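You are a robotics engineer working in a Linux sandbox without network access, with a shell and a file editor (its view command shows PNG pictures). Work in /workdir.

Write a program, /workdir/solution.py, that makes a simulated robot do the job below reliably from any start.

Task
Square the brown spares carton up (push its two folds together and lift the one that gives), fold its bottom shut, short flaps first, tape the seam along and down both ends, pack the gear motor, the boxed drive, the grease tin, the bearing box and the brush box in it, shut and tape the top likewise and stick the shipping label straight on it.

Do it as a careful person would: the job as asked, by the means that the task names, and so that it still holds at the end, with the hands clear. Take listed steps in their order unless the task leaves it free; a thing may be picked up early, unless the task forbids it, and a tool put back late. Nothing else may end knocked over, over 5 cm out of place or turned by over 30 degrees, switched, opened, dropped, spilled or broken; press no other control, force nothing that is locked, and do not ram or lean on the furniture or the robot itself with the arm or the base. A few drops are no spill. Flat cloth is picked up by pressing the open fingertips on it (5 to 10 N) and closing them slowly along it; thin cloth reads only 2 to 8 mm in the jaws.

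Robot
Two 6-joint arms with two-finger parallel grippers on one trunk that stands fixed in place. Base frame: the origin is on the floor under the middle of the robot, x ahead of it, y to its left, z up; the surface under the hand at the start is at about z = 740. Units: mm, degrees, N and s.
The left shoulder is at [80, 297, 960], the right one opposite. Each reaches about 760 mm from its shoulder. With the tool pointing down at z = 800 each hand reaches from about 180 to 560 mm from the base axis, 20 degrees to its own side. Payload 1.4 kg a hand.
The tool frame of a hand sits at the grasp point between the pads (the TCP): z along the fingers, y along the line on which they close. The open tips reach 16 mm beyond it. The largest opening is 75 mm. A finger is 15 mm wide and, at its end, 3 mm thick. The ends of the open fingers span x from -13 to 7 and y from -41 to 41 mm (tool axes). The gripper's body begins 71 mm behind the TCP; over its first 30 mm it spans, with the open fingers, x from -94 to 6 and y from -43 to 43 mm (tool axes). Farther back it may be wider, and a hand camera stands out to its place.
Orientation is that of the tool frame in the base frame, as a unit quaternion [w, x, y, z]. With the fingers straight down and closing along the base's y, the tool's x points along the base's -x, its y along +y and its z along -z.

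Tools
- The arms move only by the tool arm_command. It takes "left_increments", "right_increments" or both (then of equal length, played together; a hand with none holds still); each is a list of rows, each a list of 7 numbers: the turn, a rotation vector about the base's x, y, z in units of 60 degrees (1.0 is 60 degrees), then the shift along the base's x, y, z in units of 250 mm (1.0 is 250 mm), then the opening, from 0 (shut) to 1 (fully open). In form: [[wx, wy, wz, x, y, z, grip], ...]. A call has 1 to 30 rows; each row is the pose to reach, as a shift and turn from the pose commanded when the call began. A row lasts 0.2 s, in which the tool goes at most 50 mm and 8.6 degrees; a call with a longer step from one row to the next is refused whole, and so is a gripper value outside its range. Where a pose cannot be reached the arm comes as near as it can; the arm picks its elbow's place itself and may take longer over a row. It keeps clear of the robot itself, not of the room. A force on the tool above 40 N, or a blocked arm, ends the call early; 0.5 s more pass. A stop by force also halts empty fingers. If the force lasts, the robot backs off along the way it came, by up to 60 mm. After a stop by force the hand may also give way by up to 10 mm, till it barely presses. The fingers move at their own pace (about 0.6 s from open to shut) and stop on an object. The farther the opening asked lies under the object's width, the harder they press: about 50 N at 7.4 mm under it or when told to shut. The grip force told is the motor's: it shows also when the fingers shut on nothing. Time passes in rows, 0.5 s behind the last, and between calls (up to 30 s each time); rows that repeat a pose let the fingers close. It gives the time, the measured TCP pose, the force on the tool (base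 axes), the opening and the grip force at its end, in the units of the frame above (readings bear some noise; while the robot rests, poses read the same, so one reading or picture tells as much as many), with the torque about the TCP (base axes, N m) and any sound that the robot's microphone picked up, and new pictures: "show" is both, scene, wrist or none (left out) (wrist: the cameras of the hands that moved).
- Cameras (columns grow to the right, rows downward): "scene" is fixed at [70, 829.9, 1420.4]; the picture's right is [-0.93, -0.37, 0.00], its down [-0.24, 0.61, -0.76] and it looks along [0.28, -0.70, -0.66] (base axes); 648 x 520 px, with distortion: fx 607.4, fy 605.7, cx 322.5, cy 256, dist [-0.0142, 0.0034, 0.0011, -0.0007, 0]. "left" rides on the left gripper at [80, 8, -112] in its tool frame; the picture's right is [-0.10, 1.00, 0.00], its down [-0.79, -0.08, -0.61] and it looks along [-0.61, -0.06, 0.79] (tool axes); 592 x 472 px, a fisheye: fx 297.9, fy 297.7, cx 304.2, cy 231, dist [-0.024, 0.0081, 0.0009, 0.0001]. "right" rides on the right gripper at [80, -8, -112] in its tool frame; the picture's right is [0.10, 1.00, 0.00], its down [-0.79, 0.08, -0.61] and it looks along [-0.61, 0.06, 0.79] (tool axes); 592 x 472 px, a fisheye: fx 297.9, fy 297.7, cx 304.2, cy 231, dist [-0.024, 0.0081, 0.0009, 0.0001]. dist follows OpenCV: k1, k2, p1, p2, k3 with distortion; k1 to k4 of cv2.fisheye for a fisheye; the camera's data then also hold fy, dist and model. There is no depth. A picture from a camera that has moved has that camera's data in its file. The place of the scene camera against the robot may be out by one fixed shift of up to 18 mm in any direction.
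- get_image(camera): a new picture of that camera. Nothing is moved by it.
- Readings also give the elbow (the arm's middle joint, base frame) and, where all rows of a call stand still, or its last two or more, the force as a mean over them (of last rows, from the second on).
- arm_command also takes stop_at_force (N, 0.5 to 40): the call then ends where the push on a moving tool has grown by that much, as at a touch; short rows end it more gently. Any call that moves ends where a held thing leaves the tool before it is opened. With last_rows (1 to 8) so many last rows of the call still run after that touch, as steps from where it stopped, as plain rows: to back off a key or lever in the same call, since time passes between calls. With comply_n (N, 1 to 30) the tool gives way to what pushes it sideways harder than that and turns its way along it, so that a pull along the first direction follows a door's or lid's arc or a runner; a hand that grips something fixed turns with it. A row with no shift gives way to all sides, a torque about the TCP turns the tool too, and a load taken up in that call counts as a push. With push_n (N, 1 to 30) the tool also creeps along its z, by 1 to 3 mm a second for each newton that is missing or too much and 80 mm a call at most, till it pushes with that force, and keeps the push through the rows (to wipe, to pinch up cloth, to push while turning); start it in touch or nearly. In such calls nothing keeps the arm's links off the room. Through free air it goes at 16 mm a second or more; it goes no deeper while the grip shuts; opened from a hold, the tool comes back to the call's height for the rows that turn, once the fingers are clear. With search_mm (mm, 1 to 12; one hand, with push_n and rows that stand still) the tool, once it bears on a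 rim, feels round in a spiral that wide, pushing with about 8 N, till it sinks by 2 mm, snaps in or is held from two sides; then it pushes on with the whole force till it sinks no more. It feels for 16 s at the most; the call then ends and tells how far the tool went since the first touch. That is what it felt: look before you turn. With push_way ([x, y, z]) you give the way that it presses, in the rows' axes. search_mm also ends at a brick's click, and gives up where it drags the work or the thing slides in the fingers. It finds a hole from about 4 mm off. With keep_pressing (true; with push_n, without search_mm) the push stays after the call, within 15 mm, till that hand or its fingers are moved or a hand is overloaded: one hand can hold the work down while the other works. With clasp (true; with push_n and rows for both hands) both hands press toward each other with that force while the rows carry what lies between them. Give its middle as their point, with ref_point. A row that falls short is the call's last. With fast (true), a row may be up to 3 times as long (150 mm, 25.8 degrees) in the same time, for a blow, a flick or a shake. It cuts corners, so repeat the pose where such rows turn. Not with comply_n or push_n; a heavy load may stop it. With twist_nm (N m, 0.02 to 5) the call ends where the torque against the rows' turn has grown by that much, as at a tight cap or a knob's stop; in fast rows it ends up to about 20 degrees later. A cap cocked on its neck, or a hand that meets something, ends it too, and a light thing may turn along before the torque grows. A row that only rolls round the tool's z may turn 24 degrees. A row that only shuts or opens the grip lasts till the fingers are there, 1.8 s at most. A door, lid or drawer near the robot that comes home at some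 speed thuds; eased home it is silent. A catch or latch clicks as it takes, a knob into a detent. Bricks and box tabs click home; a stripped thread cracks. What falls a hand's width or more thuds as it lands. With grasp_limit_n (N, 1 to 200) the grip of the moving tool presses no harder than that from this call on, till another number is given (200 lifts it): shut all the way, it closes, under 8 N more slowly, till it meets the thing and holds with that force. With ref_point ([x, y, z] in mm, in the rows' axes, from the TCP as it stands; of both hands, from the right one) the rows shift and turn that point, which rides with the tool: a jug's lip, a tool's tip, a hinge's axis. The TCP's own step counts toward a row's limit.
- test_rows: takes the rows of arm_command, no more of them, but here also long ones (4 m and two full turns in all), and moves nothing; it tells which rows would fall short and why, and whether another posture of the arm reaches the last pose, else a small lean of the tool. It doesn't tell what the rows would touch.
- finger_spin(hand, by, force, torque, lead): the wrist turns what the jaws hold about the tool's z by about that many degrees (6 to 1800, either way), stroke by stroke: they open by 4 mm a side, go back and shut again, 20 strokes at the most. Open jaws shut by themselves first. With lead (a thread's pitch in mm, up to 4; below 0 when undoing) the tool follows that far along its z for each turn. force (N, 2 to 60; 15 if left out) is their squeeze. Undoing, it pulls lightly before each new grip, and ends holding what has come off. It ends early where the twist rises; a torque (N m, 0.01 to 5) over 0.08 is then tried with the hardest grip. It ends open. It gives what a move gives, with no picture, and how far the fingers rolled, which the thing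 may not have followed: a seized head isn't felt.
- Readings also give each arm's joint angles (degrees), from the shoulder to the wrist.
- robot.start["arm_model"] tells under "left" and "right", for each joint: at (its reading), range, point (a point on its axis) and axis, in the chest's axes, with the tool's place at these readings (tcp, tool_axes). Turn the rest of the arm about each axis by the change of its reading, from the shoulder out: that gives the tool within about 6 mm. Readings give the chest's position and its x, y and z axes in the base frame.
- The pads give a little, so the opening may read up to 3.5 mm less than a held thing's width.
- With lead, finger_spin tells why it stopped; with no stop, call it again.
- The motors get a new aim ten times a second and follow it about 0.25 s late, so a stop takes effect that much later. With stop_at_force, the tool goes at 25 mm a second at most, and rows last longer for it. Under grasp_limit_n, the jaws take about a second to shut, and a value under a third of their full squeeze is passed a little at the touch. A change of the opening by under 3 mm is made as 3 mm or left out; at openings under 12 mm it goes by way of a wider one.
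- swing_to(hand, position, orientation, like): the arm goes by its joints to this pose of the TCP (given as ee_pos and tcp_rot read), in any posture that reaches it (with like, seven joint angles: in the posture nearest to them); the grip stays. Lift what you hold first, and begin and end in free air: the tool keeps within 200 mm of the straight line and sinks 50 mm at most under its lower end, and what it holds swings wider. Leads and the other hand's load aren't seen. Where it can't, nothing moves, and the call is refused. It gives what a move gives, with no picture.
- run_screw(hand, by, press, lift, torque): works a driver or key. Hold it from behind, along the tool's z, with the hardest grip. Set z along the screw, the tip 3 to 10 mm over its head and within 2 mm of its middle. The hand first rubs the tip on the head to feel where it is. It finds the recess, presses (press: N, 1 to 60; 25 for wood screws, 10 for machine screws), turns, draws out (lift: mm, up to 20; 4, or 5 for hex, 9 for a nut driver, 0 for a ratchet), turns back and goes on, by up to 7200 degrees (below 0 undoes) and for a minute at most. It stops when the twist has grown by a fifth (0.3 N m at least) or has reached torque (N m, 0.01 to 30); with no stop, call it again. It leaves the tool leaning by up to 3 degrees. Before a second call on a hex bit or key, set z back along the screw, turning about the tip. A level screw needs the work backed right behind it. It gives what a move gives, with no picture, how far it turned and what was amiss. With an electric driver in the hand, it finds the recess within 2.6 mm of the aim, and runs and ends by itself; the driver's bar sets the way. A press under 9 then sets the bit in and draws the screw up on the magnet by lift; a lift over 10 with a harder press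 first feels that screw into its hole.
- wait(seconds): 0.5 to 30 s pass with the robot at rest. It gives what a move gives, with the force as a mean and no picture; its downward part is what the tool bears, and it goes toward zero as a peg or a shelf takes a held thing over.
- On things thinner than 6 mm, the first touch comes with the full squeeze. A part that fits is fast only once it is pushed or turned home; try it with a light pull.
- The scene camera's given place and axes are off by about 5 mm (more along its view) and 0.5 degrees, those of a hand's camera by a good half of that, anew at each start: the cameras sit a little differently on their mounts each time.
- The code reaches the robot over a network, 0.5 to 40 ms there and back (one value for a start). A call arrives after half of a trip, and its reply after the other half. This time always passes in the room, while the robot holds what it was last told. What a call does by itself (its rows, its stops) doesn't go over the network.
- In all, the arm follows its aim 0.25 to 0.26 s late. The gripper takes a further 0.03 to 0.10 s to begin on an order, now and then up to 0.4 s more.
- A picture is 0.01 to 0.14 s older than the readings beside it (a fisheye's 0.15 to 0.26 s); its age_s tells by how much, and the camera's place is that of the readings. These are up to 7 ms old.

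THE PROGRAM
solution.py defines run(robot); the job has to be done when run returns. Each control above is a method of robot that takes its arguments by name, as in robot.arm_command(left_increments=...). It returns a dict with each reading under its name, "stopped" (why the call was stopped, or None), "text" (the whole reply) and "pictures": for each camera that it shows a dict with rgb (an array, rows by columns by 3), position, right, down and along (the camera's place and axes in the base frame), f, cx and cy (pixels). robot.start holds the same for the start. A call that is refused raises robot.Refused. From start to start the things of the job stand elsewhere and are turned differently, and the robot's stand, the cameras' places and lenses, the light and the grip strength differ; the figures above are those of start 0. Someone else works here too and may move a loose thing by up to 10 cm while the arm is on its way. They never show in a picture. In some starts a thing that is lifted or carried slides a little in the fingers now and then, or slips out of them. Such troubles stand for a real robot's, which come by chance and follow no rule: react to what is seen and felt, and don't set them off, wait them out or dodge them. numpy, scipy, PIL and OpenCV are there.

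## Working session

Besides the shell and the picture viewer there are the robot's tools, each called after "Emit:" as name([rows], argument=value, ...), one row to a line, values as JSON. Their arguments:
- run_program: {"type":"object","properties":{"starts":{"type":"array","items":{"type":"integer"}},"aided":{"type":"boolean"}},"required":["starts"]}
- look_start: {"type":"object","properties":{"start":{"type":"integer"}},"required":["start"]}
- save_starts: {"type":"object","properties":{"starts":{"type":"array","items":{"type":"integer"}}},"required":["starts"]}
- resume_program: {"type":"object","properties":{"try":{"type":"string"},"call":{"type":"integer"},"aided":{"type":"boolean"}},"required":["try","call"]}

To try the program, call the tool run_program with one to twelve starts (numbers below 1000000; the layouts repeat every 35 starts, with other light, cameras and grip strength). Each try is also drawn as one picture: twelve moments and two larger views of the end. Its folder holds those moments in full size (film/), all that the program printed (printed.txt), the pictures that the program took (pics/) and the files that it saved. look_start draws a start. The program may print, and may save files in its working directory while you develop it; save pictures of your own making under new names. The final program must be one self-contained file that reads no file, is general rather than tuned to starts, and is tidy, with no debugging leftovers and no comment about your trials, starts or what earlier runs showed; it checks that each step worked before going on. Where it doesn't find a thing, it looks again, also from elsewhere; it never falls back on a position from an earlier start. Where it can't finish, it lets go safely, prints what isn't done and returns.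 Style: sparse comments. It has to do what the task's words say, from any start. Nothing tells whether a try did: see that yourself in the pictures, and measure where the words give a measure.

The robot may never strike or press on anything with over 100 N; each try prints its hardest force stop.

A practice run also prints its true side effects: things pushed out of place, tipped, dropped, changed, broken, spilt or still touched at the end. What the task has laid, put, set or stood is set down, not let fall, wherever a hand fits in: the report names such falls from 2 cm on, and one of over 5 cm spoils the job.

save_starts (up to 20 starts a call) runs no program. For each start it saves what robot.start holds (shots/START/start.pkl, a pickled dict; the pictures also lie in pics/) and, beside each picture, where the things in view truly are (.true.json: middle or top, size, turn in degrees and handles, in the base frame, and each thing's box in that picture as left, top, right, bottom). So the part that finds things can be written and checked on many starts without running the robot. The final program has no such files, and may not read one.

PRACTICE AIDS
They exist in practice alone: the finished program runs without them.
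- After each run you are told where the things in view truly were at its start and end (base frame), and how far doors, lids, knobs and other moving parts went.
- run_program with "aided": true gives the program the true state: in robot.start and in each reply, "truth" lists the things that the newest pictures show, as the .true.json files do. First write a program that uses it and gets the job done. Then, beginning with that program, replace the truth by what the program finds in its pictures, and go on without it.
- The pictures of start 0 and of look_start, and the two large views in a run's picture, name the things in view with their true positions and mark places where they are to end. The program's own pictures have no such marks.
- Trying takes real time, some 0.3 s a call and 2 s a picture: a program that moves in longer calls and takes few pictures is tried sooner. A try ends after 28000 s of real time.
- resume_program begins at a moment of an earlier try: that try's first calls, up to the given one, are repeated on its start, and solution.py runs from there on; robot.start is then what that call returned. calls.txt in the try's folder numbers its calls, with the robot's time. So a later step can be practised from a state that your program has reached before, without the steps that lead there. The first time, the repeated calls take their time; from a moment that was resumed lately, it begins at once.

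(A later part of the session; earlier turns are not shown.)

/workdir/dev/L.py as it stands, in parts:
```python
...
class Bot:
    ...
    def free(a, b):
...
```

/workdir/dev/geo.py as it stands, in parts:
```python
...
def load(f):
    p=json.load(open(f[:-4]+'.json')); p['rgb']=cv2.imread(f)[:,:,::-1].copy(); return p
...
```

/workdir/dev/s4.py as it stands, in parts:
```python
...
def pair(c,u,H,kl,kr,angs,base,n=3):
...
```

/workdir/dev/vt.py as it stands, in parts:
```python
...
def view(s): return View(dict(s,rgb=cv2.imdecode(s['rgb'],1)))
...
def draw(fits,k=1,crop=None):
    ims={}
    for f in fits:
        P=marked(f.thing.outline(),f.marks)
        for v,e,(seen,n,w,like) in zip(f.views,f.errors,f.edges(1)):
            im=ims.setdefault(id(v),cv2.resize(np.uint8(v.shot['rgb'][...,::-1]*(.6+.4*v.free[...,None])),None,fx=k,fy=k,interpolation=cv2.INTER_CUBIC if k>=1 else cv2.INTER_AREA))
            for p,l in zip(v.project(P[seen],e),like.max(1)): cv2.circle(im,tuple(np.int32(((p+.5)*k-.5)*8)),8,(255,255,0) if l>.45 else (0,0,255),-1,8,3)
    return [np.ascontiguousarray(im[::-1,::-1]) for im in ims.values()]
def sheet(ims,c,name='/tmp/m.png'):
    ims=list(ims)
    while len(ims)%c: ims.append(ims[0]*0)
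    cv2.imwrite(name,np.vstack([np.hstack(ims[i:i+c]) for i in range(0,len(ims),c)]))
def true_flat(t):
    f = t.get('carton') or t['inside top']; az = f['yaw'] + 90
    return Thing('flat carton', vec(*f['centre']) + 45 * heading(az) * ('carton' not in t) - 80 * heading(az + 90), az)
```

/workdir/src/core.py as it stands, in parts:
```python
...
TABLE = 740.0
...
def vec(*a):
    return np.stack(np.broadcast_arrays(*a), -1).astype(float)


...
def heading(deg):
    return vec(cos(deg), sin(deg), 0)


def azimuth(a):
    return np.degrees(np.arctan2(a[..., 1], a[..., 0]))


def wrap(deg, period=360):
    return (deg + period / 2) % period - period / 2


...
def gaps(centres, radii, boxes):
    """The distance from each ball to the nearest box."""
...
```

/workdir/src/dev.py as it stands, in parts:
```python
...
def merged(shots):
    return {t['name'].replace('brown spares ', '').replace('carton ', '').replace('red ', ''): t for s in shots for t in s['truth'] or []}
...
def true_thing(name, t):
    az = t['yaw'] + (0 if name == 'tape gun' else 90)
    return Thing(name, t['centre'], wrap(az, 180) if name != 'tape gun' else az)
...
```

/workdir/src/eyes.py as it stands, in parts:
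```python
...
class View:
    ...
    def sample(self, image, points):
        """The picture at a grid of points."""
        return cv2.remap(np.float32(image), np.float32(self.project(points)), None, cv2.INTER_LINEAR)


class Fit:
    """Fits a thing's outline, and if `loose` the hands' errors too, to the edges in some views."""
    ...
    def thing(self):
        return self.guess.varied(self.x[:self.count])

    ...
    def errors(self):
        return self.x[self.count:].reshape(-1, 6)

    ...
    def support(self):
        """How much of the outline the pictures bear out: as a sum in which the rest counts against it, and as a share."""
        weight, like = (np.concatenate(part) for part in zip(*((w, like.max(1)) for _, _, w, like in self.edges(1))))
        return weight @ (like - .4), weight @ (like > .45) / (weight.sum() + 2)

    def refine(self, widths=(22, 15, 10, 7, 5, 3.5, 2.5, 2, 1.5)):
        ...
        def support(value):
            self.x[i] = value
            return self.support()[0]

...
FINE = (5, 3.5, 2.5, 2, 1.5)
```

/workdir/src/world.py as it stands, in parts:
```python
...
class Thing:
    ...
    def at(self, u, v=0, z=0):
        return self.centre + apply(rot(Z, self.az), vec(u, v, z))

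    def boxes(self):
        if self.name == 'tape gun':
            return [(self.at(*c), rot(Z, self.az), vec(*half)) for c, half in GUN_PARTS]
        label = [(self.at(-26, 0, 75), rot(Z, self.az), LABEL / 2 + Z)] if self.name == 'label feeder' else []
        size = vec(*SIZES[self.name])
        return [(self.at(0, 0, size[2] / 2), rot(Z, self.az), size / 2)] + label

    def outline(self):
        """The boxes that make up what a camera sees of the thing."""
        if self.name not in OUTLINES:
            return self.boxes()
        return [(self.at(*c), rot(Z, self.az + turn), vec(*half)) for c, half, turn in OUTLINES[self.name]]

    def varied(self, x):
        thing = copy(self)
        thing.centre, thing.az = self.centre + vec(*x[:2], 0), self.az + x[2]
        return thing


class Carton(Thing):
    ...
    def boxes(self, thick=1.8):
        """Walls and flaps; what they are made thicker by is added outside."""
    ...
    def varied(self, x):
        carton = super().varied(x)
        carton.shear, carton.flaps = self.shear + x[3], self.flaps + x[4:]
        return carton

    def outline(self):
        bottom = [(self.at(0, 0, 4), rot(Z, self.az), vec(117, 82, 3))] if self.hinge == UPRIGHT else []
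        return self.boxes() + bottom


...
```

```bash
cd /workdir; cat src/dev.py src/mk.py; cat dev/vt.py dev/survey.py; cat /tmp/a.py; ls dev data
```

```text
import pickle, base64, json
np.set_printoptions(precision=1, suppress=True, linewidth=200)
PARTS = {'left wall': ((-116.7,0,0), None), 'right wall': ((116.7,0,0), None), 'back wall': ((0,0,81.7), None), 'carton': ((0,0,-81.7), None)}
for e_, s_ in (('bottom', -1), ('top', 1)):
    PARTS.update({'left %s flap' % e_: ((-116.7,46.7*s_,0), (0,0,-s_)), 'right %s flap' % e_: ((116.7,46.7*s_,0), (0,0,s_)),
                  'front %s flap' % e_: ((0,50.5*s_,-81.7), (s_,0,0)), 'back %s flap' % e_: ((0,50.5*s_,81.7), (-s_,0,0))})
def merged(shots):
    return {t['name'].replace('brown spares ', '').replace('carton ', '').replace('red ', ''): t for s in shots for t in s['truth'] or []}
def cpose(t):
    M, W = [], []
    for k, v in t.items():
        if k in PARTS:
            p, a = PARTS[k]
            if a is None: M.append(p); W.append(v['centre'])
            else:
                for s in (-50, 50): M.append(vec(*p) + s * vec(*a)); W.append(vec(*v['pivot']) + s * vec(*v['axis']))
    M, W = np.array(M, float), np.array(W, float)
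    if len(M) < 3: return None
    R = Rotation.align_vectors(W - W.mean(0), M - M.mean(0))[0].as_matrix()
    return W.mean(0) - R @ M.mean(0), R
def true_thing(name, t):
    az = t['yaw'] + (0 if name == 'tape gun' else 90)
    return Thing(name, t['centre'], wrap(az, 180) if name != 'tape gun' else az)
def true_carton(t, old):
    c, A = cpose(t); end = 'top' if A[2, 1] > 0 else 'bottom'
    az = old.az + wrap(azimuth(A[:, 0]) - old.az, 180)
    new = Carton(c, az, old.hinge, old.flaps)
    for name, way in (('left', -A[:, 0]), ('right', A[:, 0]), ('front', -A[:, 2]), ('back', A[:, 2])):
        if '%s %s flap' % (name, end) in t: new.flaps[new.facing(way)] = t['%s %s flap' % (name, end)]['now']
    return new
def describe(t):
    r = cpose(t)
    if r is None: return 'unseen'
    c, A = r; w = [v['now'] for k, v in t.items() if k.endswith('t wall')][:1]
    fl = ' '.join('%s=%d' % (''.join(x[0] for x in k.split()[:2]), v['now']) for k, v in sorted(t.items()) if 'flap' in k and abs(v['now']) > 2)
    return 'c%s az%.0f tip%.0f lean%.0f w%s %s' % (np.round(c), wrap(azimuth(A[:, 2]) + 45, 180) + 45, np.degrees(np.arccos(np.clip(-A[2, 1], -1, 1))), np.degrees(np.arcsin(A[2, 2])), w, fl)


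class DevArms(Arms):
    def picture(self, hand):
        s = Arms.picture(self, hand); s['truth'] = self.read.get('truth'); s['time'] = self.read['time_s']; s['tag'] = LOG['tag']
        LOG['shots'].append(dict(s, rgb=cv2.imencode('.png', s['rgb'])[1], belief=pickle.dumps(plain(LOG['job']))))
        return s
    def ask(self, control, **args):
        r = Arms.ask(self, control, **args)
        for ln in r.get('text', '').split('\n'):
            if (ln.split(':')[0] not in r or ' hand ' in ln.split(':')[0] or 'sound' in ln or ln.startswith('stopped')) and 'joints allow' not in ln and ln.strip() and ln != 'taken':
                print('   >> %.0f' % r['time_s'], ln[:60], ln[60:][-70:])
        return r


def plain(job):
    def pack(v):
        if isinstance(v, Thing): return ('#', type(v).__name__, dict(vars(v)))
        if isinstance(v, list): return [pack(x) for x in v]
        return {k: pack(x) for k, x in v.items()} if isinstance(v, dict) else v
    return pack({k: v for k, v in vars(job).items() if k != 'arms'})
def unpack(v):
    if isinstance(v, tuple) and len(v) == 3 and isinstance(v[0], str) and v[0] == '#':
        o = object.__new__(globals()[v[1]]); o.__dict__.update(v[2]); return o
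    if isinstance(v, list): return [unpack(x) for x in v]
    return {k: unpack(x) for k, x in v.items()} if isinstance(v, dict) else v
LOG = dict(shots=[], marks=[], tag='')


class Dev(Job):
    def __init__(self, robot):
        Job.__init__(self, robot); self.arms = DevArms(robot); LOG['job'] = self
    def note(self, *a):
        print(' ', *[np.round(x, 1) if isinstance(x, float) else x for x in a])
    def watch(self, tag='', cam='scene'):
        if not WATCH: return
        t = merged([dict(truth=self.arms.ask('get_image', camera=cam).get('truth')) if cam == 'scene' else self.arms.picture(cam)])
        print('  ~', tag, describe(t), *[('%s%s' % (h[0], np.round(self.arms.pose(h)[0] - self.arms.aim[h][0]))) for h in HANDS])
        return t
    def spy(self, t, goal):
        if not t: return
        c, A = cpose(t); o = []
        for h in HANDS:
            p, R = self.arms.pose(h); f = p + TIP * R[:, 2] - 37.5 * R[:, 1] * np.sign(R[2, 1]); o += [np.round(f - goal), np.round((f - c) @ A)]
        print('     ', *o)
    def find_all(self, shots):
        t = merged(shots)
        f = t.get('carton') or t['inside top']; az = f['yaw'] + 90; c = dict(centre=vec(*f['centre']) + 45 * heading(az) * ('carton' not in t))
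        t.setdefault('label feeder', dict(t['shipping label'], centre=vec(*t['shipping label']['centre']) + 26 * heading(t['shipping label']['yaw'] + 90)))
        things = {k: true_thing(k, t[k]) for k in GOODS + ('tape gun', 'label feeder') if k in t}
        things['carton'] = Thing('flat carton', vec(*c['centre']) - 80 * heading(az + 90), az)
        if len(things) < 8: print('MISSING', [k for k in GOODS + ('tape gun', 'label feeder') if k not in t])
        return Thing('edge', vec(c['centre'][0] - 170, c['centre'][1] - 800, 0), 0), things
    def look_at_folds(self):
        LOG['tag'] = 'folds'; [self.arms.picture(h) for h in HANDS]
    def see_gun(self):
        LOG['tag'] = 'gun'; t = merged([self.arms.picture('right')]); old = self.things['tape gun']; new = self.things['tape gun'] = true_thing('tape gun', t['tape gun'])
        print('  gun', new.centre[:2], new.az, 'guess', old.centre[:2], round(old.az))
    def see_thing(self, hand, name):
        LOG['tag'] = name; t = merged([self.arms.picture(hand)]); old = self.things[name]
        if name not in t: return False
        new = self.things[name] = true_thing(name, t[name])
        new.az = old.az + wrap(new.az - old.az, 90)
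        if norm(new.centre - old.centre) > 3: print('  thing', new.centre[:2], new.az, 'guess', old.centre[:2], round(old.az))
        return True
    def find_thing(self, name):
        LOG['tag'] = 'find'; t = merged(self.look(self.things[name].centre)); self.things[name] = true_thing(name, t[name])
    def aim_gun(self):
        LOG['tag'] = 'aim'; s = self.arms.picture('left'); t = merged([s]); g = t['tape gun']; G = self.arms.pose('right')[1] @ self.gun_grip.T
        if 'handles' not in g: return 0 * Z
        d = unit(vec(*g['handles'][0]) - vec(*g['centre'])); e = unit(G @ vec(-93.4, -17, 0))
        T = rot(np.cross(e, d), np.degrees(np.arccos(e @ d))) @ G; c = self.carton; A = rot(Z, c.az); now = cpose(t)
        err = (vec(*g['centre']) + T @ vec(141, -50, 0) - self.roller() + ((c.centre - now[0]) * (1, 1, 0) if now else 0)) @ A
        print('  aim', err); return err
    def see_label(self):
        LOG['tag'] = 'label'; t = merged([self.arms.picture('left')]); l = t['shipping label']; self.things['label feeder'] = true_thing('label feeder', dict(l, centre=vec(*l['centre']) + 26 * heading(l['yaw'] + 90)))
    def see_top(self):
        LOG['tag'] = 'top'; self.things['carton'] = true_carton(merged([self.arms.picture('left')]), self.carton)
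    def see_tube(self):
        LOG['tag'] = 'tube'; t = merged(self.look(self.carton.at(-30, 0, 110))); c, A = cpose(t); print('  tube', describe(t), 'guess', self.carton.centre[:2], round(self.carton.az))
        self.things['carton'] = Thing('tube', c, azimuth(A[:, 1]))
    def see_lying(self):
        LOG['tag'] = 'lying'; t = merged(self.look(self.carton.at(-40, 0, 170), 400)); c, A = cpose(t); print('  lying', describe(t), 'guess', self.carton.centre[:2], round(self.carton.az))
        self.things['carton'] = Thing('lying carton', c + 38.5 * A[:, 1], azimuth(-A[:, 1]))
    def see_carton(self):
        LOG['tag'] = 'carton'; c = self.carton; t = merged(self.look(c.at(0, 0, c.hinge - TABLE))); print('  carton', describe(t), 'guess', c.centre[:2], round(c.az))
        new = self.things['carton'] = true_carton(t, c)
        if 'label' in LOG['step'] and 'shipping label' in t: print('    label', (vec(*t['shipping label']['centre']) - new.centre) @ rot(Z, new.az), t['shipping label']['yaw'] + 90 - new.az, t['shipping label']['foot_top_z'])
        for k, g in enumerate(self.packed):
            if g.name in t and k == len(self.packed) - 1 and "pack" in LOG["step"]:
                print('    ', g.name, np.round((vec(*t[g.name]['centre']) - new.centre) @ rot(Z, new.az - 90)), t[g.name]['yaw'], 'plan', np.round((g.centre - c.centre) @ rot(Z, c.az - 90))[:2], {k: v for k, v in t[g.name].items() if 'tilt' in k or 'lean' in k})


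def run(robot):
    job = Dev(robot); first = 0
    if RESUME:
        first, state, job.arms.aim = pickle.loads(base64.b64decode(RESUME)); job.__dict__.update(unpack(state))
    try:
        for k, (name, step) in enumerate(job.steps()):
            if first <= k < LAST:
                LOG["tag"] = LOG["step"] = name; print('[%d] %s t=%.0f' % (k, name, job.arms.read['time_s'])); step()
                LOG['marks'].append((k + 1, job.arms.read['time_s'], pickle.dumps((k + 1, plain(job), job.arms.aim))))
    except Failed as e:
        import traceback; print('FAILED', e, [f.name + ':%d' % f.lineno for f in traceback.extract_tb(e.__traceback__)][1:4])
    finally:
        pickle.dump({k: v for k, v in LOG.items() if k != 'job'}, open('log.pkl', 'wb'))
#!/usr/bin/env python3
# mk.py [-r RUN STEP] [-l LAST] [-w] [extra.py]: builds the practice solution.py
import sys,glob,pickle,base64,os,py_compile
os.chdir('/workdir/src'); a=sys.argv[1:]; res=''; last=99
if '-r' in a:
    i=a.index('-r'); d=sorted(glob.glob('/workdir/runs/%s*'%a[i+1]))[0]; m=[m for m in pickle.load(open(d+'/log.pkl','rb'))['marks'] if m[0]==int(a[i+2])][0]
    res=base64.b64encode(m[2]).decode(); print(d.split('/')[-1],'call',[l.split()[0] for l in open(d+'/calls.txt') if l.split()[0].isdigit() and abs(float(l.split()[1])-m[1])<.06][-1])
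if '-l' in a: last=int(a[a.index('-l')+1])
fs=[f for f in ('core.py','arms.py','world.py','eyes.py','job.py','dev.py') if os.path.exists(f)]+[f for f in a if f.endswith('.py')]
open('/workdir/solution.py','w').write(''.join(open(f).read() for f in fs)+'\nRESUME=%r\nLAST=%d\nWATCH=%r\n'%(res,last,'-w' in a))
py_compile.compile('/workdir/solution.py',doraise=True)
import os; os.environ['OMP_NUM_THREADS']=os.environ['OPENBLAS_NUM_THREADS']='1'
import glob,pickle,time,sys
for f in ('core','arms','world','eyes','job','dev'): exec(open('/workdir/src/%s.py'%f).read())
cv2.setNumThreads(1)
def view(s): return View(dict(s,rgb=cv2.imdecode(s['rgb'],1)))
def shots(run,tag=None):
    return [s for d in sorted(glob.glob('/workdir/runs/%s'%run+('' if '_' in run else '*'))) for s in pickle.load(open(d+'/log.pkl','rb'))['shots'] if tag in (None,s['tag'])]
def belief(s):
    b=unpack(pickle.loads(s['belief']))
    for t in b['things'].values():
        if isinstance(t,Carton) and not hasattr(t,'shear'): t.shear=0.
    return b
def draw(fits,k=1,crop=None):
    ims={}
    for f in fits:
        P=marked(f.thing.outline(),f.marks)
        for v,e,(seen,n,w,like) in zip(f.views,f.errors,f.edges(1)):
            im=ims.setdefault(id(v),cv2.resize(np.uint8(v.shot['rgb'][...,::-1]*(.6+.4*v.free[...,None])),None,fx=k,fy=k,interpolation=cv2.INTER_CUBIC if k>=1 else cv2.INTER_AREA))
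            for p,l in zip(v.project(P[seen],e),like.max(1)): cv2.circle(im,tuple(np.int32(((p+.5)*k-.5)*8)),8,(255,255,0) if l>.45 else (0,0,255),-1,8,3)
    return [np.ascontiguousarray(im[::-1,::-1]) for im in ims.values()]
def sheet(ims,c,name='/tmp/m.png'):
    ims=list(ims)
    while len(ims)%c: ims.append(ims[0]*0)
    cv2.imwrite(name,np.vstack([np.hstack(ims[i:i+c]) for i in range(0,len(ims),c)]))
def true_flat(t):
    f = t.get('carton') or t['inside top']; az = f['yaw'] + 90
    return Thing('flat carton', vec(*f['centre']) + 45 * heading(az) * ('carton' not in t) - 80 * heading(az + 90), az)
# collects the survey truth and pictures of the runs into data/
import glob,pickle,re
for d in sorted(glob.glob('/workdir/runs/*')):
    if int(d.split('/')[-1][:3])<96: continue
    try: L=[s for s in pickle.load(open(d+'/log.pkl','rb'))['shots'] if s['tag']=='look round']
    except Exception: continue
    if L: pickle.dump(L,open('/workdir/data/survey%d.pkl'%(int(d.split('start')[-1])%35),'wb'))
exec(open('/workdir/dev/vt.py').read())
ims=[]
for n in (0,1,2,3,4,6,7,8,9,10,11,12):
    S=pickle.load(open('/workdir/data/survey%d.pkl'%n,'rb')); t0=time.time(); V=[view(s) for s in S]; t1=time.time(); T=true_flat(merged(S))
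    f=Fit(V,T.varied((15,-15,6)),(40,40,15)).refine((30,22,15,10,7,5,3.5,2.5,2,1.5))
    print(n,f.thing.centre-T.centre,'%.1f'%(f.thing.az-T.az),'%.0f %.2f'%f.support(),f.errors[:2].ravel(),'%.1f %.1f'%(t1-t0,time.time()-t1))
    if n in (2,8): ims+=draw([f],.8)
sheet(ims,4)
data:
survey0.pkl
survey1.pkl
survey10.pkl
survey11.pkl
survey12.pkl
survey2.pkl
survey3.pkl
survey4.pkl
survey6.pkl
survey7.pkl
survey8.pkl
survey9.pkl

dev:
L.py
camerr.py
cart.py
dry.py
dryall.sh
drypatch.py
e1.py
e10.py
e11.py
e12.py
e13.py
e14.py
e15.py
e16.py
e17.py
e18.py
e19.py
e2.py
e20.py
e21.py
e22.py
e23.py
e24.py
e3.py
e4.py
e5.py
e6.py
e7.py
e8.py
e9.py
flip.py
fold.py
geo.py
gunlib.py
kin.py
lay.py
lib0.py
mk.sh
mont.py
opt.py
optl.py
ortho.py
plan.py
pr.sh
rect.py
resume.py
rs.py
s1.py
s10.py
s11.py
s12.py
s13.py
s14.py
s2.py
s3.py
s4.py
s5.py
s6.py
s7.py
s8.py
s9.py
sh.py
shape.py
sil.py
sq.py
survey.py
t1.py
top.py
trk.py
vt.py
x1.py
x2.py
```

```bash
cd /workdir; cat > /tmp/a.py <<'E'
exec(open('/workdir/dev/vt.py').read())
for n in (0,3,12):
    S=pickle.load(open('/workdir/data/survey%d.pkl'%n,'rb')); t=merged(S)
    print(n, list(t))
    for k in t:
        if 'wall' in k or 'flap' in k or k in('carton','inside top'):
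            if n!=12: print('  ',k,{a:b for a,b in t[k].items() if a in('centre','yaw','pivot','axis','size')})
E
python3 /tmp/a.py; cat dev/dry.py dev/drypatch.py dev/dryall.sh; ls shots | wc -l
```

```text
0 ['carton', 'gear motor', 'inside', 'boxed drive', 'grease tin', 'bearing box', 'brush box', 'shipping label', 'left wall', 'right bottom flap', 'left top flap', 'left bottom flap', 'tape gun', 'back bottom flap', 'right wall', 'back wall', 'front top flap', 'back top flap']
   carton {'centre': [306.0, 88.0, 742.0], 'size': [230.0, 101.0, 4.0], 'yaw': -78.0}
   left wall {'centre': [299.0, 123.0, 748.0], 'axis': [-0.98, -0.2, 0.0], 'pivot': [315.0, 44.0, 749.0]}
   right bottom flap {'centre': [259.0, -120.0, 745.0], 'axis': [-0.2, 0.98, -0.03], 'pivot': [299.0, -112.0, 745.0]}
   left top flap {'centre': [384.0, 140.0, 748.0], 'axis': [-0.2, 0.98, -0.03], 'pivot': [345.0, 132.0, 748.0]}
   left bottom flap {'centre': [213.0, 105.0, 748.0], 'axis': [0.2, -0.98, 0.03], 'pivot': [253.0, 114.0, 748.0]}
   back bottom flap {'centre': [248.0, -86.0, 751.0], 'axis': [0.2, -0.98, 0.0], 'pivot': [288.0, -78.0, 751.0]}
   right wall {'centre': [345.0, -103.0, 745.0], 'axis': [-0.98, -0.2, 0.0], 'pivot': [329.0, -24.0, 743.0]}
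   back wall {'centre': [338.0, -68.0, 751.0], 'axis': [-0.98, -0.2, 0.0], 'pivot': [361.0, -181.0, 749.0]}
   front top flap {'centre': [395.0, 107.0, 742.0], 'axis': [0.2, -0.98, 0.0], 'pivot': [355.0, 99.0, 742.0]}
   back top flap {'centre': [427.0, -50.0, 751.0], 'axis': [-0.2, 0.98, 0.0], 'pivot': [387.0, -58.0, 751.0]}
3 ['gear motor', 'inside', 'boxed drive', 'grease tin', 'bearing box', 'brush box', 'shipping label', 'left bottom flap', 'front bottom flap', 'left wall', 'tape gun', 'back bottom flap', 'left top flap', 'front top flap', 'back wall', 'right bottom flap']
   left bottom flap {'centre': [398.0, 215.0, 748.0], 'axis': [0.0, -1.0, 0.03], 'pivot': [438.0, 215.0, 748.0]}
   front bottom flap {'centre': [394.0, 180.0, 742.0], 'axis': [0.0, 1.0, 0.0], 'pivot': [434.0, 180.0, 742.0]}
   left wall {'centre': [485.0, 215.0, 748.0], 'axis': [-1.0, 0.0, 0.0], 'pivot': [485.0, 135.0, 749.0]}
   back bottom flap {'centre': [394.0, 20.0, 751.0], 'axis': [0.0, -1.0, 0.0], 'pivot': [434.0, 20.0, 751.0]}
   left top flap {'centre': [572.0, 215.0, 748.0], 'axis': [0.0, 1.0, -0.03], 'pivot': [532.0, 215.0, 748.0]}
   front top flap {'centre': [576.0, 180.0, 742.0], 'axis': [0.0, -1.0, 0.0], 'pivot': [536.0, 180.0, 742.0]}
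   back wall {'centre': [485.0, 20.0, 751.0], 'axis': [-1.0, 0.0, 0.0], 'pivot': [485.0, -95.0, 749.0]}
   right bottom flap {'centre': [398.0, -15.0, 745.0], 'axis': [0.0, 1.0, -0.03], 'pivot': [438.0, -15.0, 745.0]}
12 ['gear motor', 'inside', 'boxed drive', 'grease tin', 'bearing box', 'brush box', 'shipping label', 'right bottom flap', 'tape gun', 'left bottom flap', 'back bottom flap', 'front bottom flap', 'right wall', 'back wall', 'left wall', 'back top flap', 'label feeder', 'left top flap']
# dry run with an ideal robot; the carton is where the program believes it. dry.py START...
import os; os.environ['OMP_NUM_THREADS']=os.environ['OPENBLAS_NUM_THREADS']='1'
import sys,pickle,json,glob,time,numpy as np,importlib.util
from scipy.spatial.transform import Rotation as Rot
sp=importlib.util.spec_from_file_location('sol','/workdir/solution.py'); m=importlib.util.module_from_spec(sp); sp.loader.exec_module(m)
def truth(n):
    o={}
    for f in glob.glob('/workdir/shots/%d/pics/*.true.json'%n):
        for t in json.load(open(f))['things']: o[t['name']]=t
    f='/workdir/data/survey%d.pkl'%n
    if os.path.exists(f):
        for s in pickle.load(open(f,'rb')):
            for t in s['truth']: o[t['name']]=t
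    if 'label feeder' not in o:
        l=o['shipping label']; o['label feeder']=dict(l,name='label feeder',centre=list(np.array(l['centre'])+26*m.heading(l['yaw']+90)))
    if 'brown spares carton' not in o:
        l=o['brown spares carton inside top']; o['brown spares carton']=dict(l,name='brown spares carton',centre=list(np.array(l['centre'])+45*m.heading(l['yaw']+90)))
    if 'red tape gun' not in o:
        c=o['brown spares carton']; print('gun guessed'); o['red tape gun']=dict(name='red tape gun',centre=[c['centre'][0]+60,c['centre'][1]-390,0],yaw=10)
    return list(o.values())
class R:
    Refused=RuntimeError
    def __init__(s,n):
        s.start=pickle.load(open('/workdir/shots/%d/start.pkl'%n,'rb')); s.s=dict(s.start); s.s.update(text='',stopped=None,truth=truth(n)); s.low={}
        s.s['pictures']={k:dict(rgb=np.zeros((4,4,3),'u1')) for k in ('scene','left','right')}
    def arm_command(s,**k):
        for h in('left','right'):
            r=k.get(h+'_increments')
            if r:
                A=np.vstack([np.zeros(7),r]); assert len(r)<=30
                assert np.linalg.norm(np.diff(A[:,3:6],axis=0),axis=1).max()*250<=50
                q=s.s[h+'_tcp_rot']; Q=Rot.from_rotvec(np.radians(60)*A[:,:3])*Rot.from_quat([*q[1:],q[0]]); P=np.array(s.s[h+'_ee_pos'])+250*A[:,3:6]
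                assert np.degrees((Q[1:]*Q[:-1].inv()).magnitude()).max()<=8.6
                J,room=m.joints_for(h,P,Q.as_matrix()); i=room.argmin(); key=(m.LOG['tag'],h)
                if room[i]<2 and room[i]<s.low.get(key,(99,))[0]: s.low[key]=(round(room[i]),P[i].round(),J[i].round())
                Q=Q[-1].as_quat(); s.s[h+'_tcp_rot']=[Q[3],*Q[:3]]; s.s[h+'_ee_pos']=list(P[-1]); s.s[h+'_opening']=max(75*r[-1][6],getattr(s,'held',2.7)); n=len(A)
        s.s['time_s']+=n*.2+.3
        return dict(s.s)
    def get_image(s,camera): return dict(s.s)
    def wait(s,seconds): s.s['time_s']+=seconds; return dict(s.s)
D=m.Dev
D.see_tube=lambda j:j.look(j.carton.at(-30,0,110)); D.see_carton=lambda j:j.look(j.carton.at(0,0,j.carton.hinge-740)); m.WATCH=False; m.RESUME=''
if os.path.exists('/workdir/dev/drypatch.py'): exec(open('/workdir/dev/drypatch.py').read())
os.chdir('/tmp')
for n in map(int,sys.argv[1:]):
    print('== start',n); t=time.time(); r=R(n); m.LOG.update(shots=[],marks=[]); m.run(r)
    for k,v in r.low.items(): print('  !! REACH',k,*v)
    print('  sim %.0f s, cpu %.0f s'%(r.s['time_s'],time.time()-t))
D.see_gun=lambda j:None
D.see_thing=lambda j,h,n:True
_grip=m.DevArms.grip
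def grip(a,hand,g,**k):
    import inspect
    v=_grip(a,hand,g,**k); f=inspect.stack()[1]
    return 22 if f.function=='take_gun' else f.frame.f_locals['span'] if f.function=='take' else v
m.DevArms.grip=grip
D.see_lying=lambda j:j.look(j.carton.at(-40,0,170),400)
if os.environ.get('FROM'):
    _steps=D.steps
    def steps(j):
        def jump(): j.things['carton']=m.Carton(j.work_place(),90,m.UPRIGHT); j.arms.travel({'left':(m.vec(290,290,1040),m.aimed(-15,25),0),'right':(m.vec(290,-290,1040),m.aimed(15,25),0)},[])
        s=_steps(j); return [s[0],('jump',jump),s[5]]+s[int(os.environ['FROM']):]
    D.steps=steps
D.aim_gun=lambda j:m.vec(0,0,0)
D.see_label=lambda j:None
D.see_top=lambda j:None
_find=D.find_all
#!/bin/bash
# dryall.sh [starts]: dry runs on two cores into /tmp/dry/N.txt
mkdir -p /tmp/dry; cd /workdir
echo ${@:-$(seq 0 34)} | tr ' ' '\n' | xargs -P2 -I{} sh -c 'python3 dev/dry.py {} > /tmp/dry/{}.txt 2>&1'
37
```

```bash
cd /workdir; python3 - <<'E'
import re
s=open('src/dev.py').read()
s=s.replace('''def true_carton(t, old):''','''def true_flat(t):
    k = next(k for k in ('left wall', 'back wall', 'right wall') if k in t); az = azimuth(-vec(*t[k]['axis']))
    if 'carton' in t: az = t['carton']['yaw'] + 90
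    return Thing('flat carton', vec(*t[k]['centre']) - {'l': 116, 'b': -79.5, 'r': -115.5}[k[0]] * heading(az + 90), az)
def true_carton(t, old):''')
s=s.replace('''        f = t.get('carton') or t['inside top']; az = f['yaw'] + 90; c = dict(centre=vec(*f['centre']) + 45 * heading(az) * ('carton' not in t))
''','''        flat = true_flat(t)
''')
s=s.replace('''Thing('flat carton', vec(*c['centre']) - 80 * heading(az + 90), az)
        if len''','''flat
        if len''')
s=s.replace("vec(c['centre'][0] - 170, c['centre'][1] - 800, 0)","vec(flat.at(0, 80)[0] - 170, flat.at(0, 80)[1] - 800, 0)")
open('src/dev.py','w').write(s)
s=open('dev/vt.py').read()
s=s[:s.index('def true_flat')]
open('dev/vt.py','w').write(s)
E
cat > /tmp/a.py <<'E'
exec(open('/workdir/dev/vt.py').read())
ims=[]
for n in (0,1,2,3,4,6,7,8,9,10,11,12):
    S=pickle.load(open('/workdir/data/survey%d.pkl'%n,'rb')); t0=time.time(); V=[view(s) for s in S]; t1=time.time(); T=true_flat(merged(S))
    f=Fit(V,T.varied((15,-15,6)),(40,40,15)).refine((30,22,15,10,7,5,3.5,2.5,2,1.5))
    print(n,f.thing.centre-T.centre,'%.1f'%(f.thing.az-T.az),'%.0f %.2f'%f.support(),f.errors[:2].ravel(),'%.1f %.1f'%(t1-t0,time.time()-t1))
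    if n in (2,8): ims+=draw([f],.8)
sheet(ims,4)
E
python3 /tmp/a.py
```

```text
0 [-6.9  2.6  0. ] -0.9 212 0.94 [ 1.5  0.8 -2.8  0.6 -1.2 -0.1  2.9  2.4  1.9  1.1  0.1 -1.3] 0.1 0.1
1 [-7.7  2.7  0. ] -0.3 256 0.94 [ 2.2  3.3 -2.1 -0.7  2.5  1.   0.9 -0.1 -1.   0.1 -2.6 -0.5] 0.1 0.1
2 [10.8 13.6  0. ] -0.9 205 0.91 [ 4.4 -6.6 -4.   0.6  0.3  0.2 -1.1  2.9  1.5  0.7  0.5 -1.1] 0.1 0.1
3 [1.  7.2 0. ] 0.1 248 0.99 [ 0.6  1.2 -1.1  0.5  2.7  1.9 -0.3  2.7  1.3 -0.4 -1.9 -0.6] 0.1 0.1
4 [-0.  -0.7  0. ] -0.2 272 0.99 [ 2.7 -0.6  0.8 -0.1  2.   1.1  1.6  0.6  1.5 -0.8 -1.5 -0.1] 0.1 0.1
6 [-1.5  5.6  0. ] 0.9 260 1.00 [ 0.   1.3  3.3 -0.   1.4  1.1  2.5  2.1 -0.9  0.  -1.7 -0.2] 0.1 0.1
7 [-1.8  1.6  0. ] 0.5 223 0.95 [ 0.5  0.1 -1.7 -0.2  1.6  1.1  0.   3.5  2.8  1.3 -1.9  0.4] 0.1 0.1
8 [ 8.  -4.1  0. ] -0.1 231 0.97 [ 0.4  1.3 -0.9  1.7 -0.  -0.3  1.   0.6  2.1  0.6  0.2  0. ] 0.1 0.1
9 [3.5 7.6 0. ] 0.0 246 1.00 [ 0.5 -1.3 -3.1 -0.1  2.6  2.3 -1.3  1.8  0.6  0.2 -1.7 -0.3] 0.1 0.1
10 [1.5 5.  0. ] 0.7 271 0.99 [ 1.6 -0.7 -3.5 -0.2  3.   1.4  1.1  4.4  0.8  0.1 -2.2 -0.7] 0.1 0.1
11 [-0.4  0.   0. ] 0.9 286 1.00 [ 1.8  5.9  1.3 -0.5  2.7 -0.   1.8 -0.2 -3.7 -0.4 -3.6  0.8] 0.1 0.1
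12 [5.2 3.9 0. ] 0.4 272 0.96 [ 4.1 -0.1  0.7  0.1  3.1  1.6  0.4 -2.6 -1.1  0.3 -1.9 -0.4] 0.1 0.1
```

View /tmp/m.png

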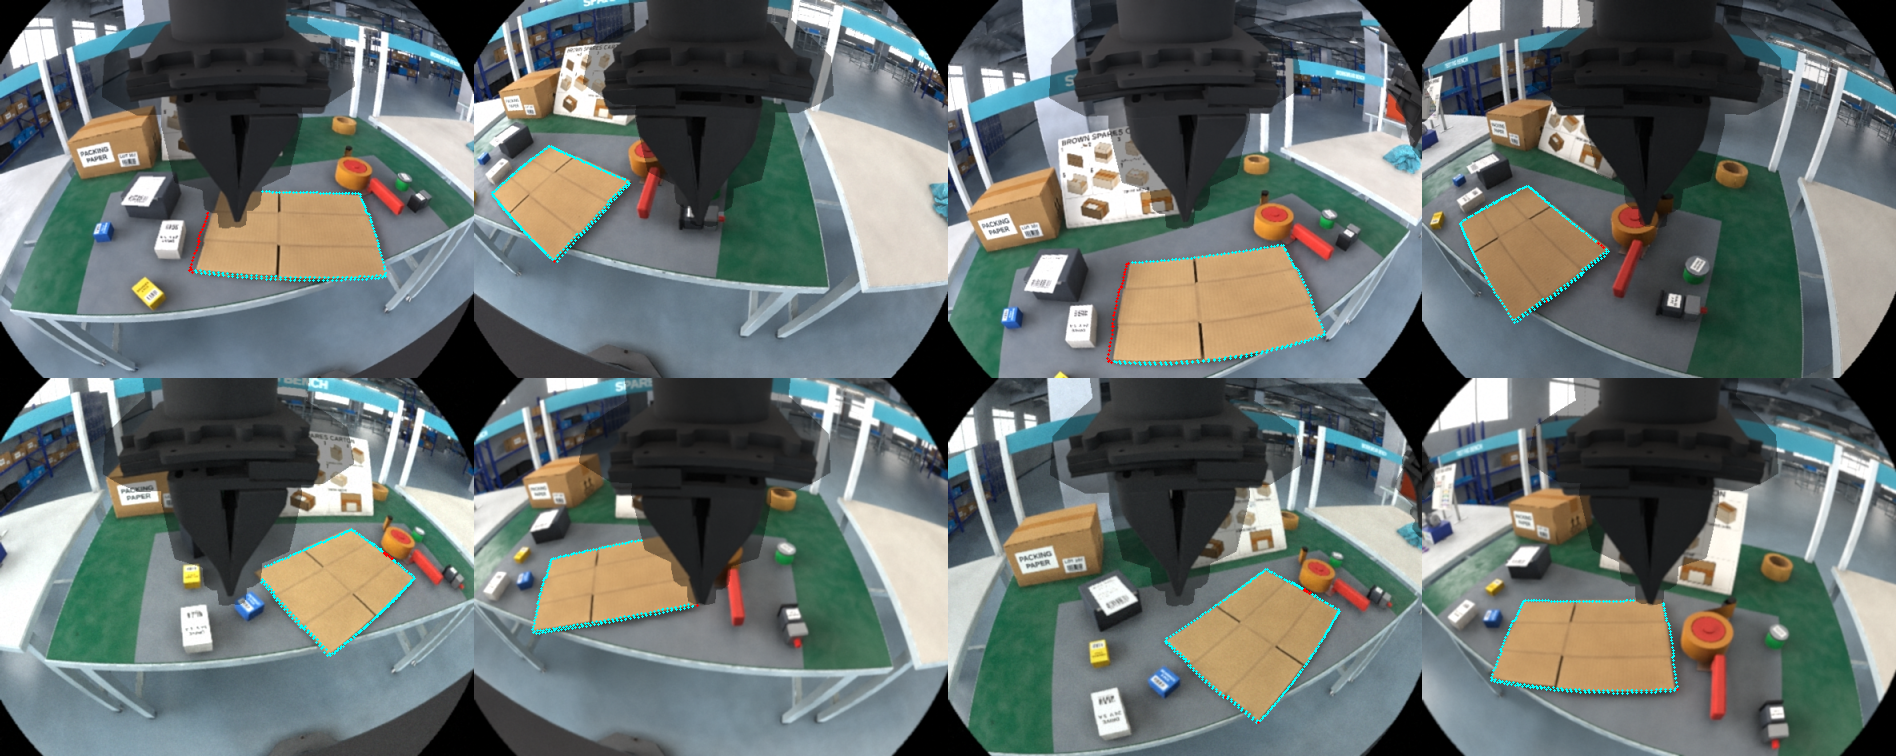

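View /workdir/start0/pics/000_scene.png

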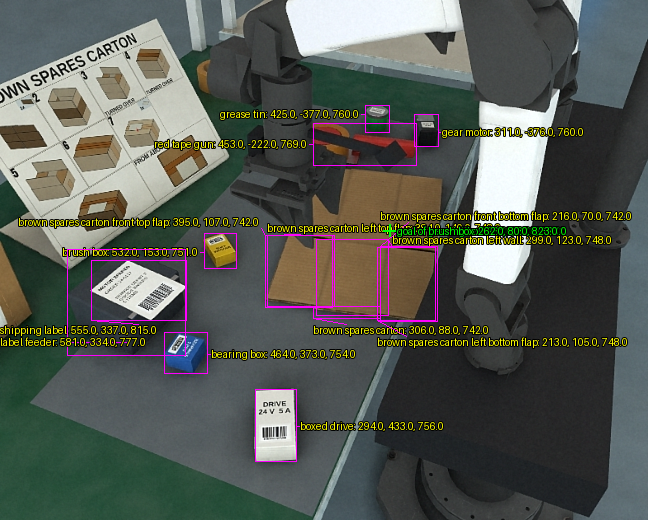

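```bash
cd /workdir; cat >> src/eyes.py <<'E'
GRID = vec(*np.meshgrid(np.arange(100, 800, 4.0), np.arange(-760, 720, 4.0), indexing='ij'), TABLE)
# For each thing: its colour, the height at which that shows best, and the turn after which it looks the same.
LOOKS = {'flat carton': ('card', 10, 180), 'tape gun': ('red', 45, 360), 'label feeder': ('white', 75, 180), 'boxed drive': ('white', 30, 180),
         'bearing box': ('blue', 20, 90), 'brush box': ('yellow', 18, 180), 'grease tin': ('tin', 20, 1), 'gear motor': ('dark', 25, 360)}


def from_above(views, colour, height=0):
    """How much of a colour the views show on a level plane over the GRID."""
    shown = sum(view.sample(view.colours[colour] * view.free, GRID + height * Z) for view in views)
    return shown / (sum(view.sample(view.free, GRID + height * Z) for view in views) + .2)


def candidates(views, name, allowed, count=3):
    """The places where a thing's colour best fills its footprint, each with that fill."""
    colour, height, period = LOOKS[name]
    image, offsets = np.float32(from_above(views, colour, height) * allowed), np.arange(-70, 71) * 4.0
    points, turns, fills = vec(*np.meshgrid(offsets, offsets, indexing='ij'), TABLE + height), np.arange(0, period, 12) - 90.0, []
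    for az in turns:
        gap = gaps(points, 0, [(c, R, half + 50 * Z) for c, R, half in Thing(name, (0, 0), az).outline()])
        inside, ring = gap < 0, (gap > 6) & (gap < 30)
        fills.append(cv2.filter2D(image, -1, np.float32(inside / inside.sum() - ring / ring.sum()), borderType=cv2.BORDER_CONSTANT))
    fills = np.array(fills)
    for _ in range(count):
        k, i, j = np.unravel_index(fills.argmax(), fills.shape)
        yield Thing(name, GRID[i, j], turns[k]), fills[k, i, j]
        fills[np.ix_(np.abs(wrap(turns - turns[k], period)) < 40, *(np.abs(np.arange(n) - m) < 7 for n, m in zip(image.shape, (i, j))))] = 0


def find(views, name, others=(), allowed=1, loose=False):
    """The best fit of a thing among others, or None."""
    allowed = allowed * (gaps(GRID + 5 * Z, 0, [(c, R, half + 90 * Z) for c, R, half in others]) > 0)
    widths = (30, 22, 15, 10, 7) if loose else (7,)
    fits = [(Fit(views, thing, (30, 30, 15), loose, others).refine(widths + FINE), fill) for thing, fill in candidates(views, name, allowed, 5)]
    fit, fill = max(fits, key=lambda pair: pair[0].support()[1] + pair[1])
    fit.fill = fill
    return fit


def table_corner(views):
    """The table's near right corner, from where its green cloth begins."""
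    cloth = cv2.blur(from_above(views, 'cloth'), (3, 3))
    front, right = (np.argmax(line[4:] - line[:-4] - .002 * np.arange(len(line) - 4)) + 2 for line in (
        cloth[:80].mean(1) / cloth[:80].mean(1).max(), cloth[60:130, :90].mean(0)))
    return GRID[front, right]
E
cat > /tmp/a.py <<'E'
exec(open('/workdir/dev/vt.py').read())
ims=[]
ns=[int(a) for a in sys.argv[1:]] or sorted(int(f[20:-4]) for f in glob.glob('/workdir/data/survey*.pkl'))
for n in ns:
    S=pickle.load(open('/workdir/data/survey%d.pkl'%n,'rb')); t0=time.time(); V=[view(s) for s in S]; t=merged(S); T=true_flat(t)
    f=find(V,'flat carton',loose=True)
    for v,e in zip(V,f.errors): v.error=e
    k=table_corner(V); o='%2d edge %d %d | flat %s %.0f %.2f %.2f'%(n,*k[:2],np.round(f.thing.centre-T.centre)[:2],wrap(f.thing.az-T.az,180),f.support()[1],f.fill)
    others=f.thing.boxes(); fits=[f]
    allowed=(GRID[...,0]>k[0]-20)&(GRID[...,0]<k[0]+480)&(GRID[...,1]>k[1])
    if 'shipping label' in t: t.setdefault('label feeder', dict(t['shipping label'], centre=vec(*t['shipping label']['centre']) + 26 * heading(t['shipping label']['yaw'] + 90)))
    for name in list(LOOKS)[1:]:
        g=find(V,name,others,allowed); fits.append(g); others=others+g.thing.boxes()
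        if name in t:
            T=true_thing(name,t[name]); o+=' | %s %d %d %d %.2f %.2f'%(name[:4],*(g.thing.centre-T.centre)[:2],wrap(g.thing.az-T.az,180 if name=='gear motor' else LOOKS[name][2]),g.support()[1],g.fill)
        else: o+=' | %s ?'%name[:4]
    print(o,'%.1f'%(time.time()-t0))
    if len(ns)<3: ims+=draw(fits,.8)
if ims: sheet(ims,4)
E
python3 /tmp/a.py
```

```text
 0 edge 200 -640 | flat [-7.  3.] -1 0.94 0.72 | tape -5 1 0 0.82 0.42 | labe 0 0 -1 0.95 0.90 | boxe 0 10 -1 0.54 0.82 | bear -1 4 1 0.69 0.67 | brus -3 1 -3 0.99 0.60 | grea -12 8 0 0.48 0.38 | gear 267 654 58 0.45 0.55 3.7
 1 edge 248 -684 | flat [-8.  3.] -0 0.94 0.62 | tape -8 4 1 0.81 0.41 | labe -2 1 0 1.00 0.89 | boxe -2 5 0 0.65 0.80 | bear -3 6 1 0.59 0.64 | brus -4 6 -11 0.90 0.64 | grea -12 12 0 0.62 0.47 | gear 289 683 -36 0.45 0.56 3.4
 2 edge 352 -536 | flat [11. 14.] -1 0.91 0.53 | tape 5 7 0 0.73 0.34 | labe 21 11 0 0.75 0.73 | boxe 16 6 0 0.54 0.69 | bear 23 11 -1 0.45 0.79 | brus 12 7 -2 0.82 0.44 | grea -6 37 0 0.39 0.43 | gear 217 695 64 0.67 0.69 3.3
 3 edge 304 -584 | flat [1. 7.] 0 0.99 0.62 | tape 0 8 1 0.84 0.41 | labe 6 8 0 0.98 0.84 | boxe 3 11 0 0.58 0.74 | bear 3 8 1 0.72 0.59 | brus 3 10 -1 0.83 0.50 | grea -4 24 0 0.44 0.47 | gear 287 724 22 0.72 0.45 3.3
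 4 edge 300 -692 | flat [-0. -1.] -0 0.99 0.75 | tape -2 0 0 0.87 0.42 | labe 5 0 0 0.98 0.88 | boxe 6 2 1 0.53 0.78 | bear 2 0 1 0.80 0.72 | brus 0 -1 1 0.92 0.38 | grea -10 2 0 0.56 0.40 | gear -36 41 -52 0.44 0.55 3.3
 6 edge 196 -672 | flat [-2.  6.] 1 1.00 0.77 | tape 3 6 1 0.83 0.41 | labe -1 8 0 0.96 0.86 | boxe -1 6 2 0.66 0.88 | bear -5 5 -1 0.60 0.69 | brus -3 11 -8 0.78 0.68 | grea 0 10 0 0.61 0.34 | gear 1 13 -8 0.61 0.32 3.4Traceback (most recent call last):
  File "/tmp/a.py", line 13, in <module>
    g=find(V,name,others,allowed); fits.append(g); others=others+g.thing.boxes()
  File "<string>", line 219, in find
  File "<string>", line 154, in refine
  File "<string>", line 134, in edges
cv2.error: OpenCV(4.12.0) /io/opencv/modules/imgproc/src/imgwarp.cpp:1703: error: (-215:Assertion failed) !_map1.empty() in function 'remap'
```

```bash
cd /workdir; python3 /tmp/a.py 1 2 >/dev/null && python3 - <<'E'
exec(open('/workdir/dev/vt.py').read())
ims=[]
for n in (1,2):
    S=pickle.load(open('/workdir/data/survey%d.pkl'%n,'rb')); V=[view(s) for s in S]
    f=find(V,'flat carton',loose=True)
    for v,e in zip(V,f.errors): v.error=e
    rgb=lambda v,h:v.sample(v.shot['rgb'][...,::-1]*v.free[...,None],GRID+h*Z)
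    ims+=[np.uint8(rgb(v,0))[::-1,::-1] for v in V]
    ims+=[np.uint8(np.dstack([from_above(V,c,h)*255]*3))[::-1,::-1] for c,h in (('cloth',0),('dark',25),('tin',20),('any',20))]
m=cv2.imread('/tmp/m.png'); sheet([cv2.resize(i,(m.shape[1]//4,224)) for i in ims],4,'/tmp/n.png'); cv2.imwrite('/tmp/m.png',np.vstack([m,cv2.imread('/tmp/n.png')]))
E
```

```text
(no output)
```

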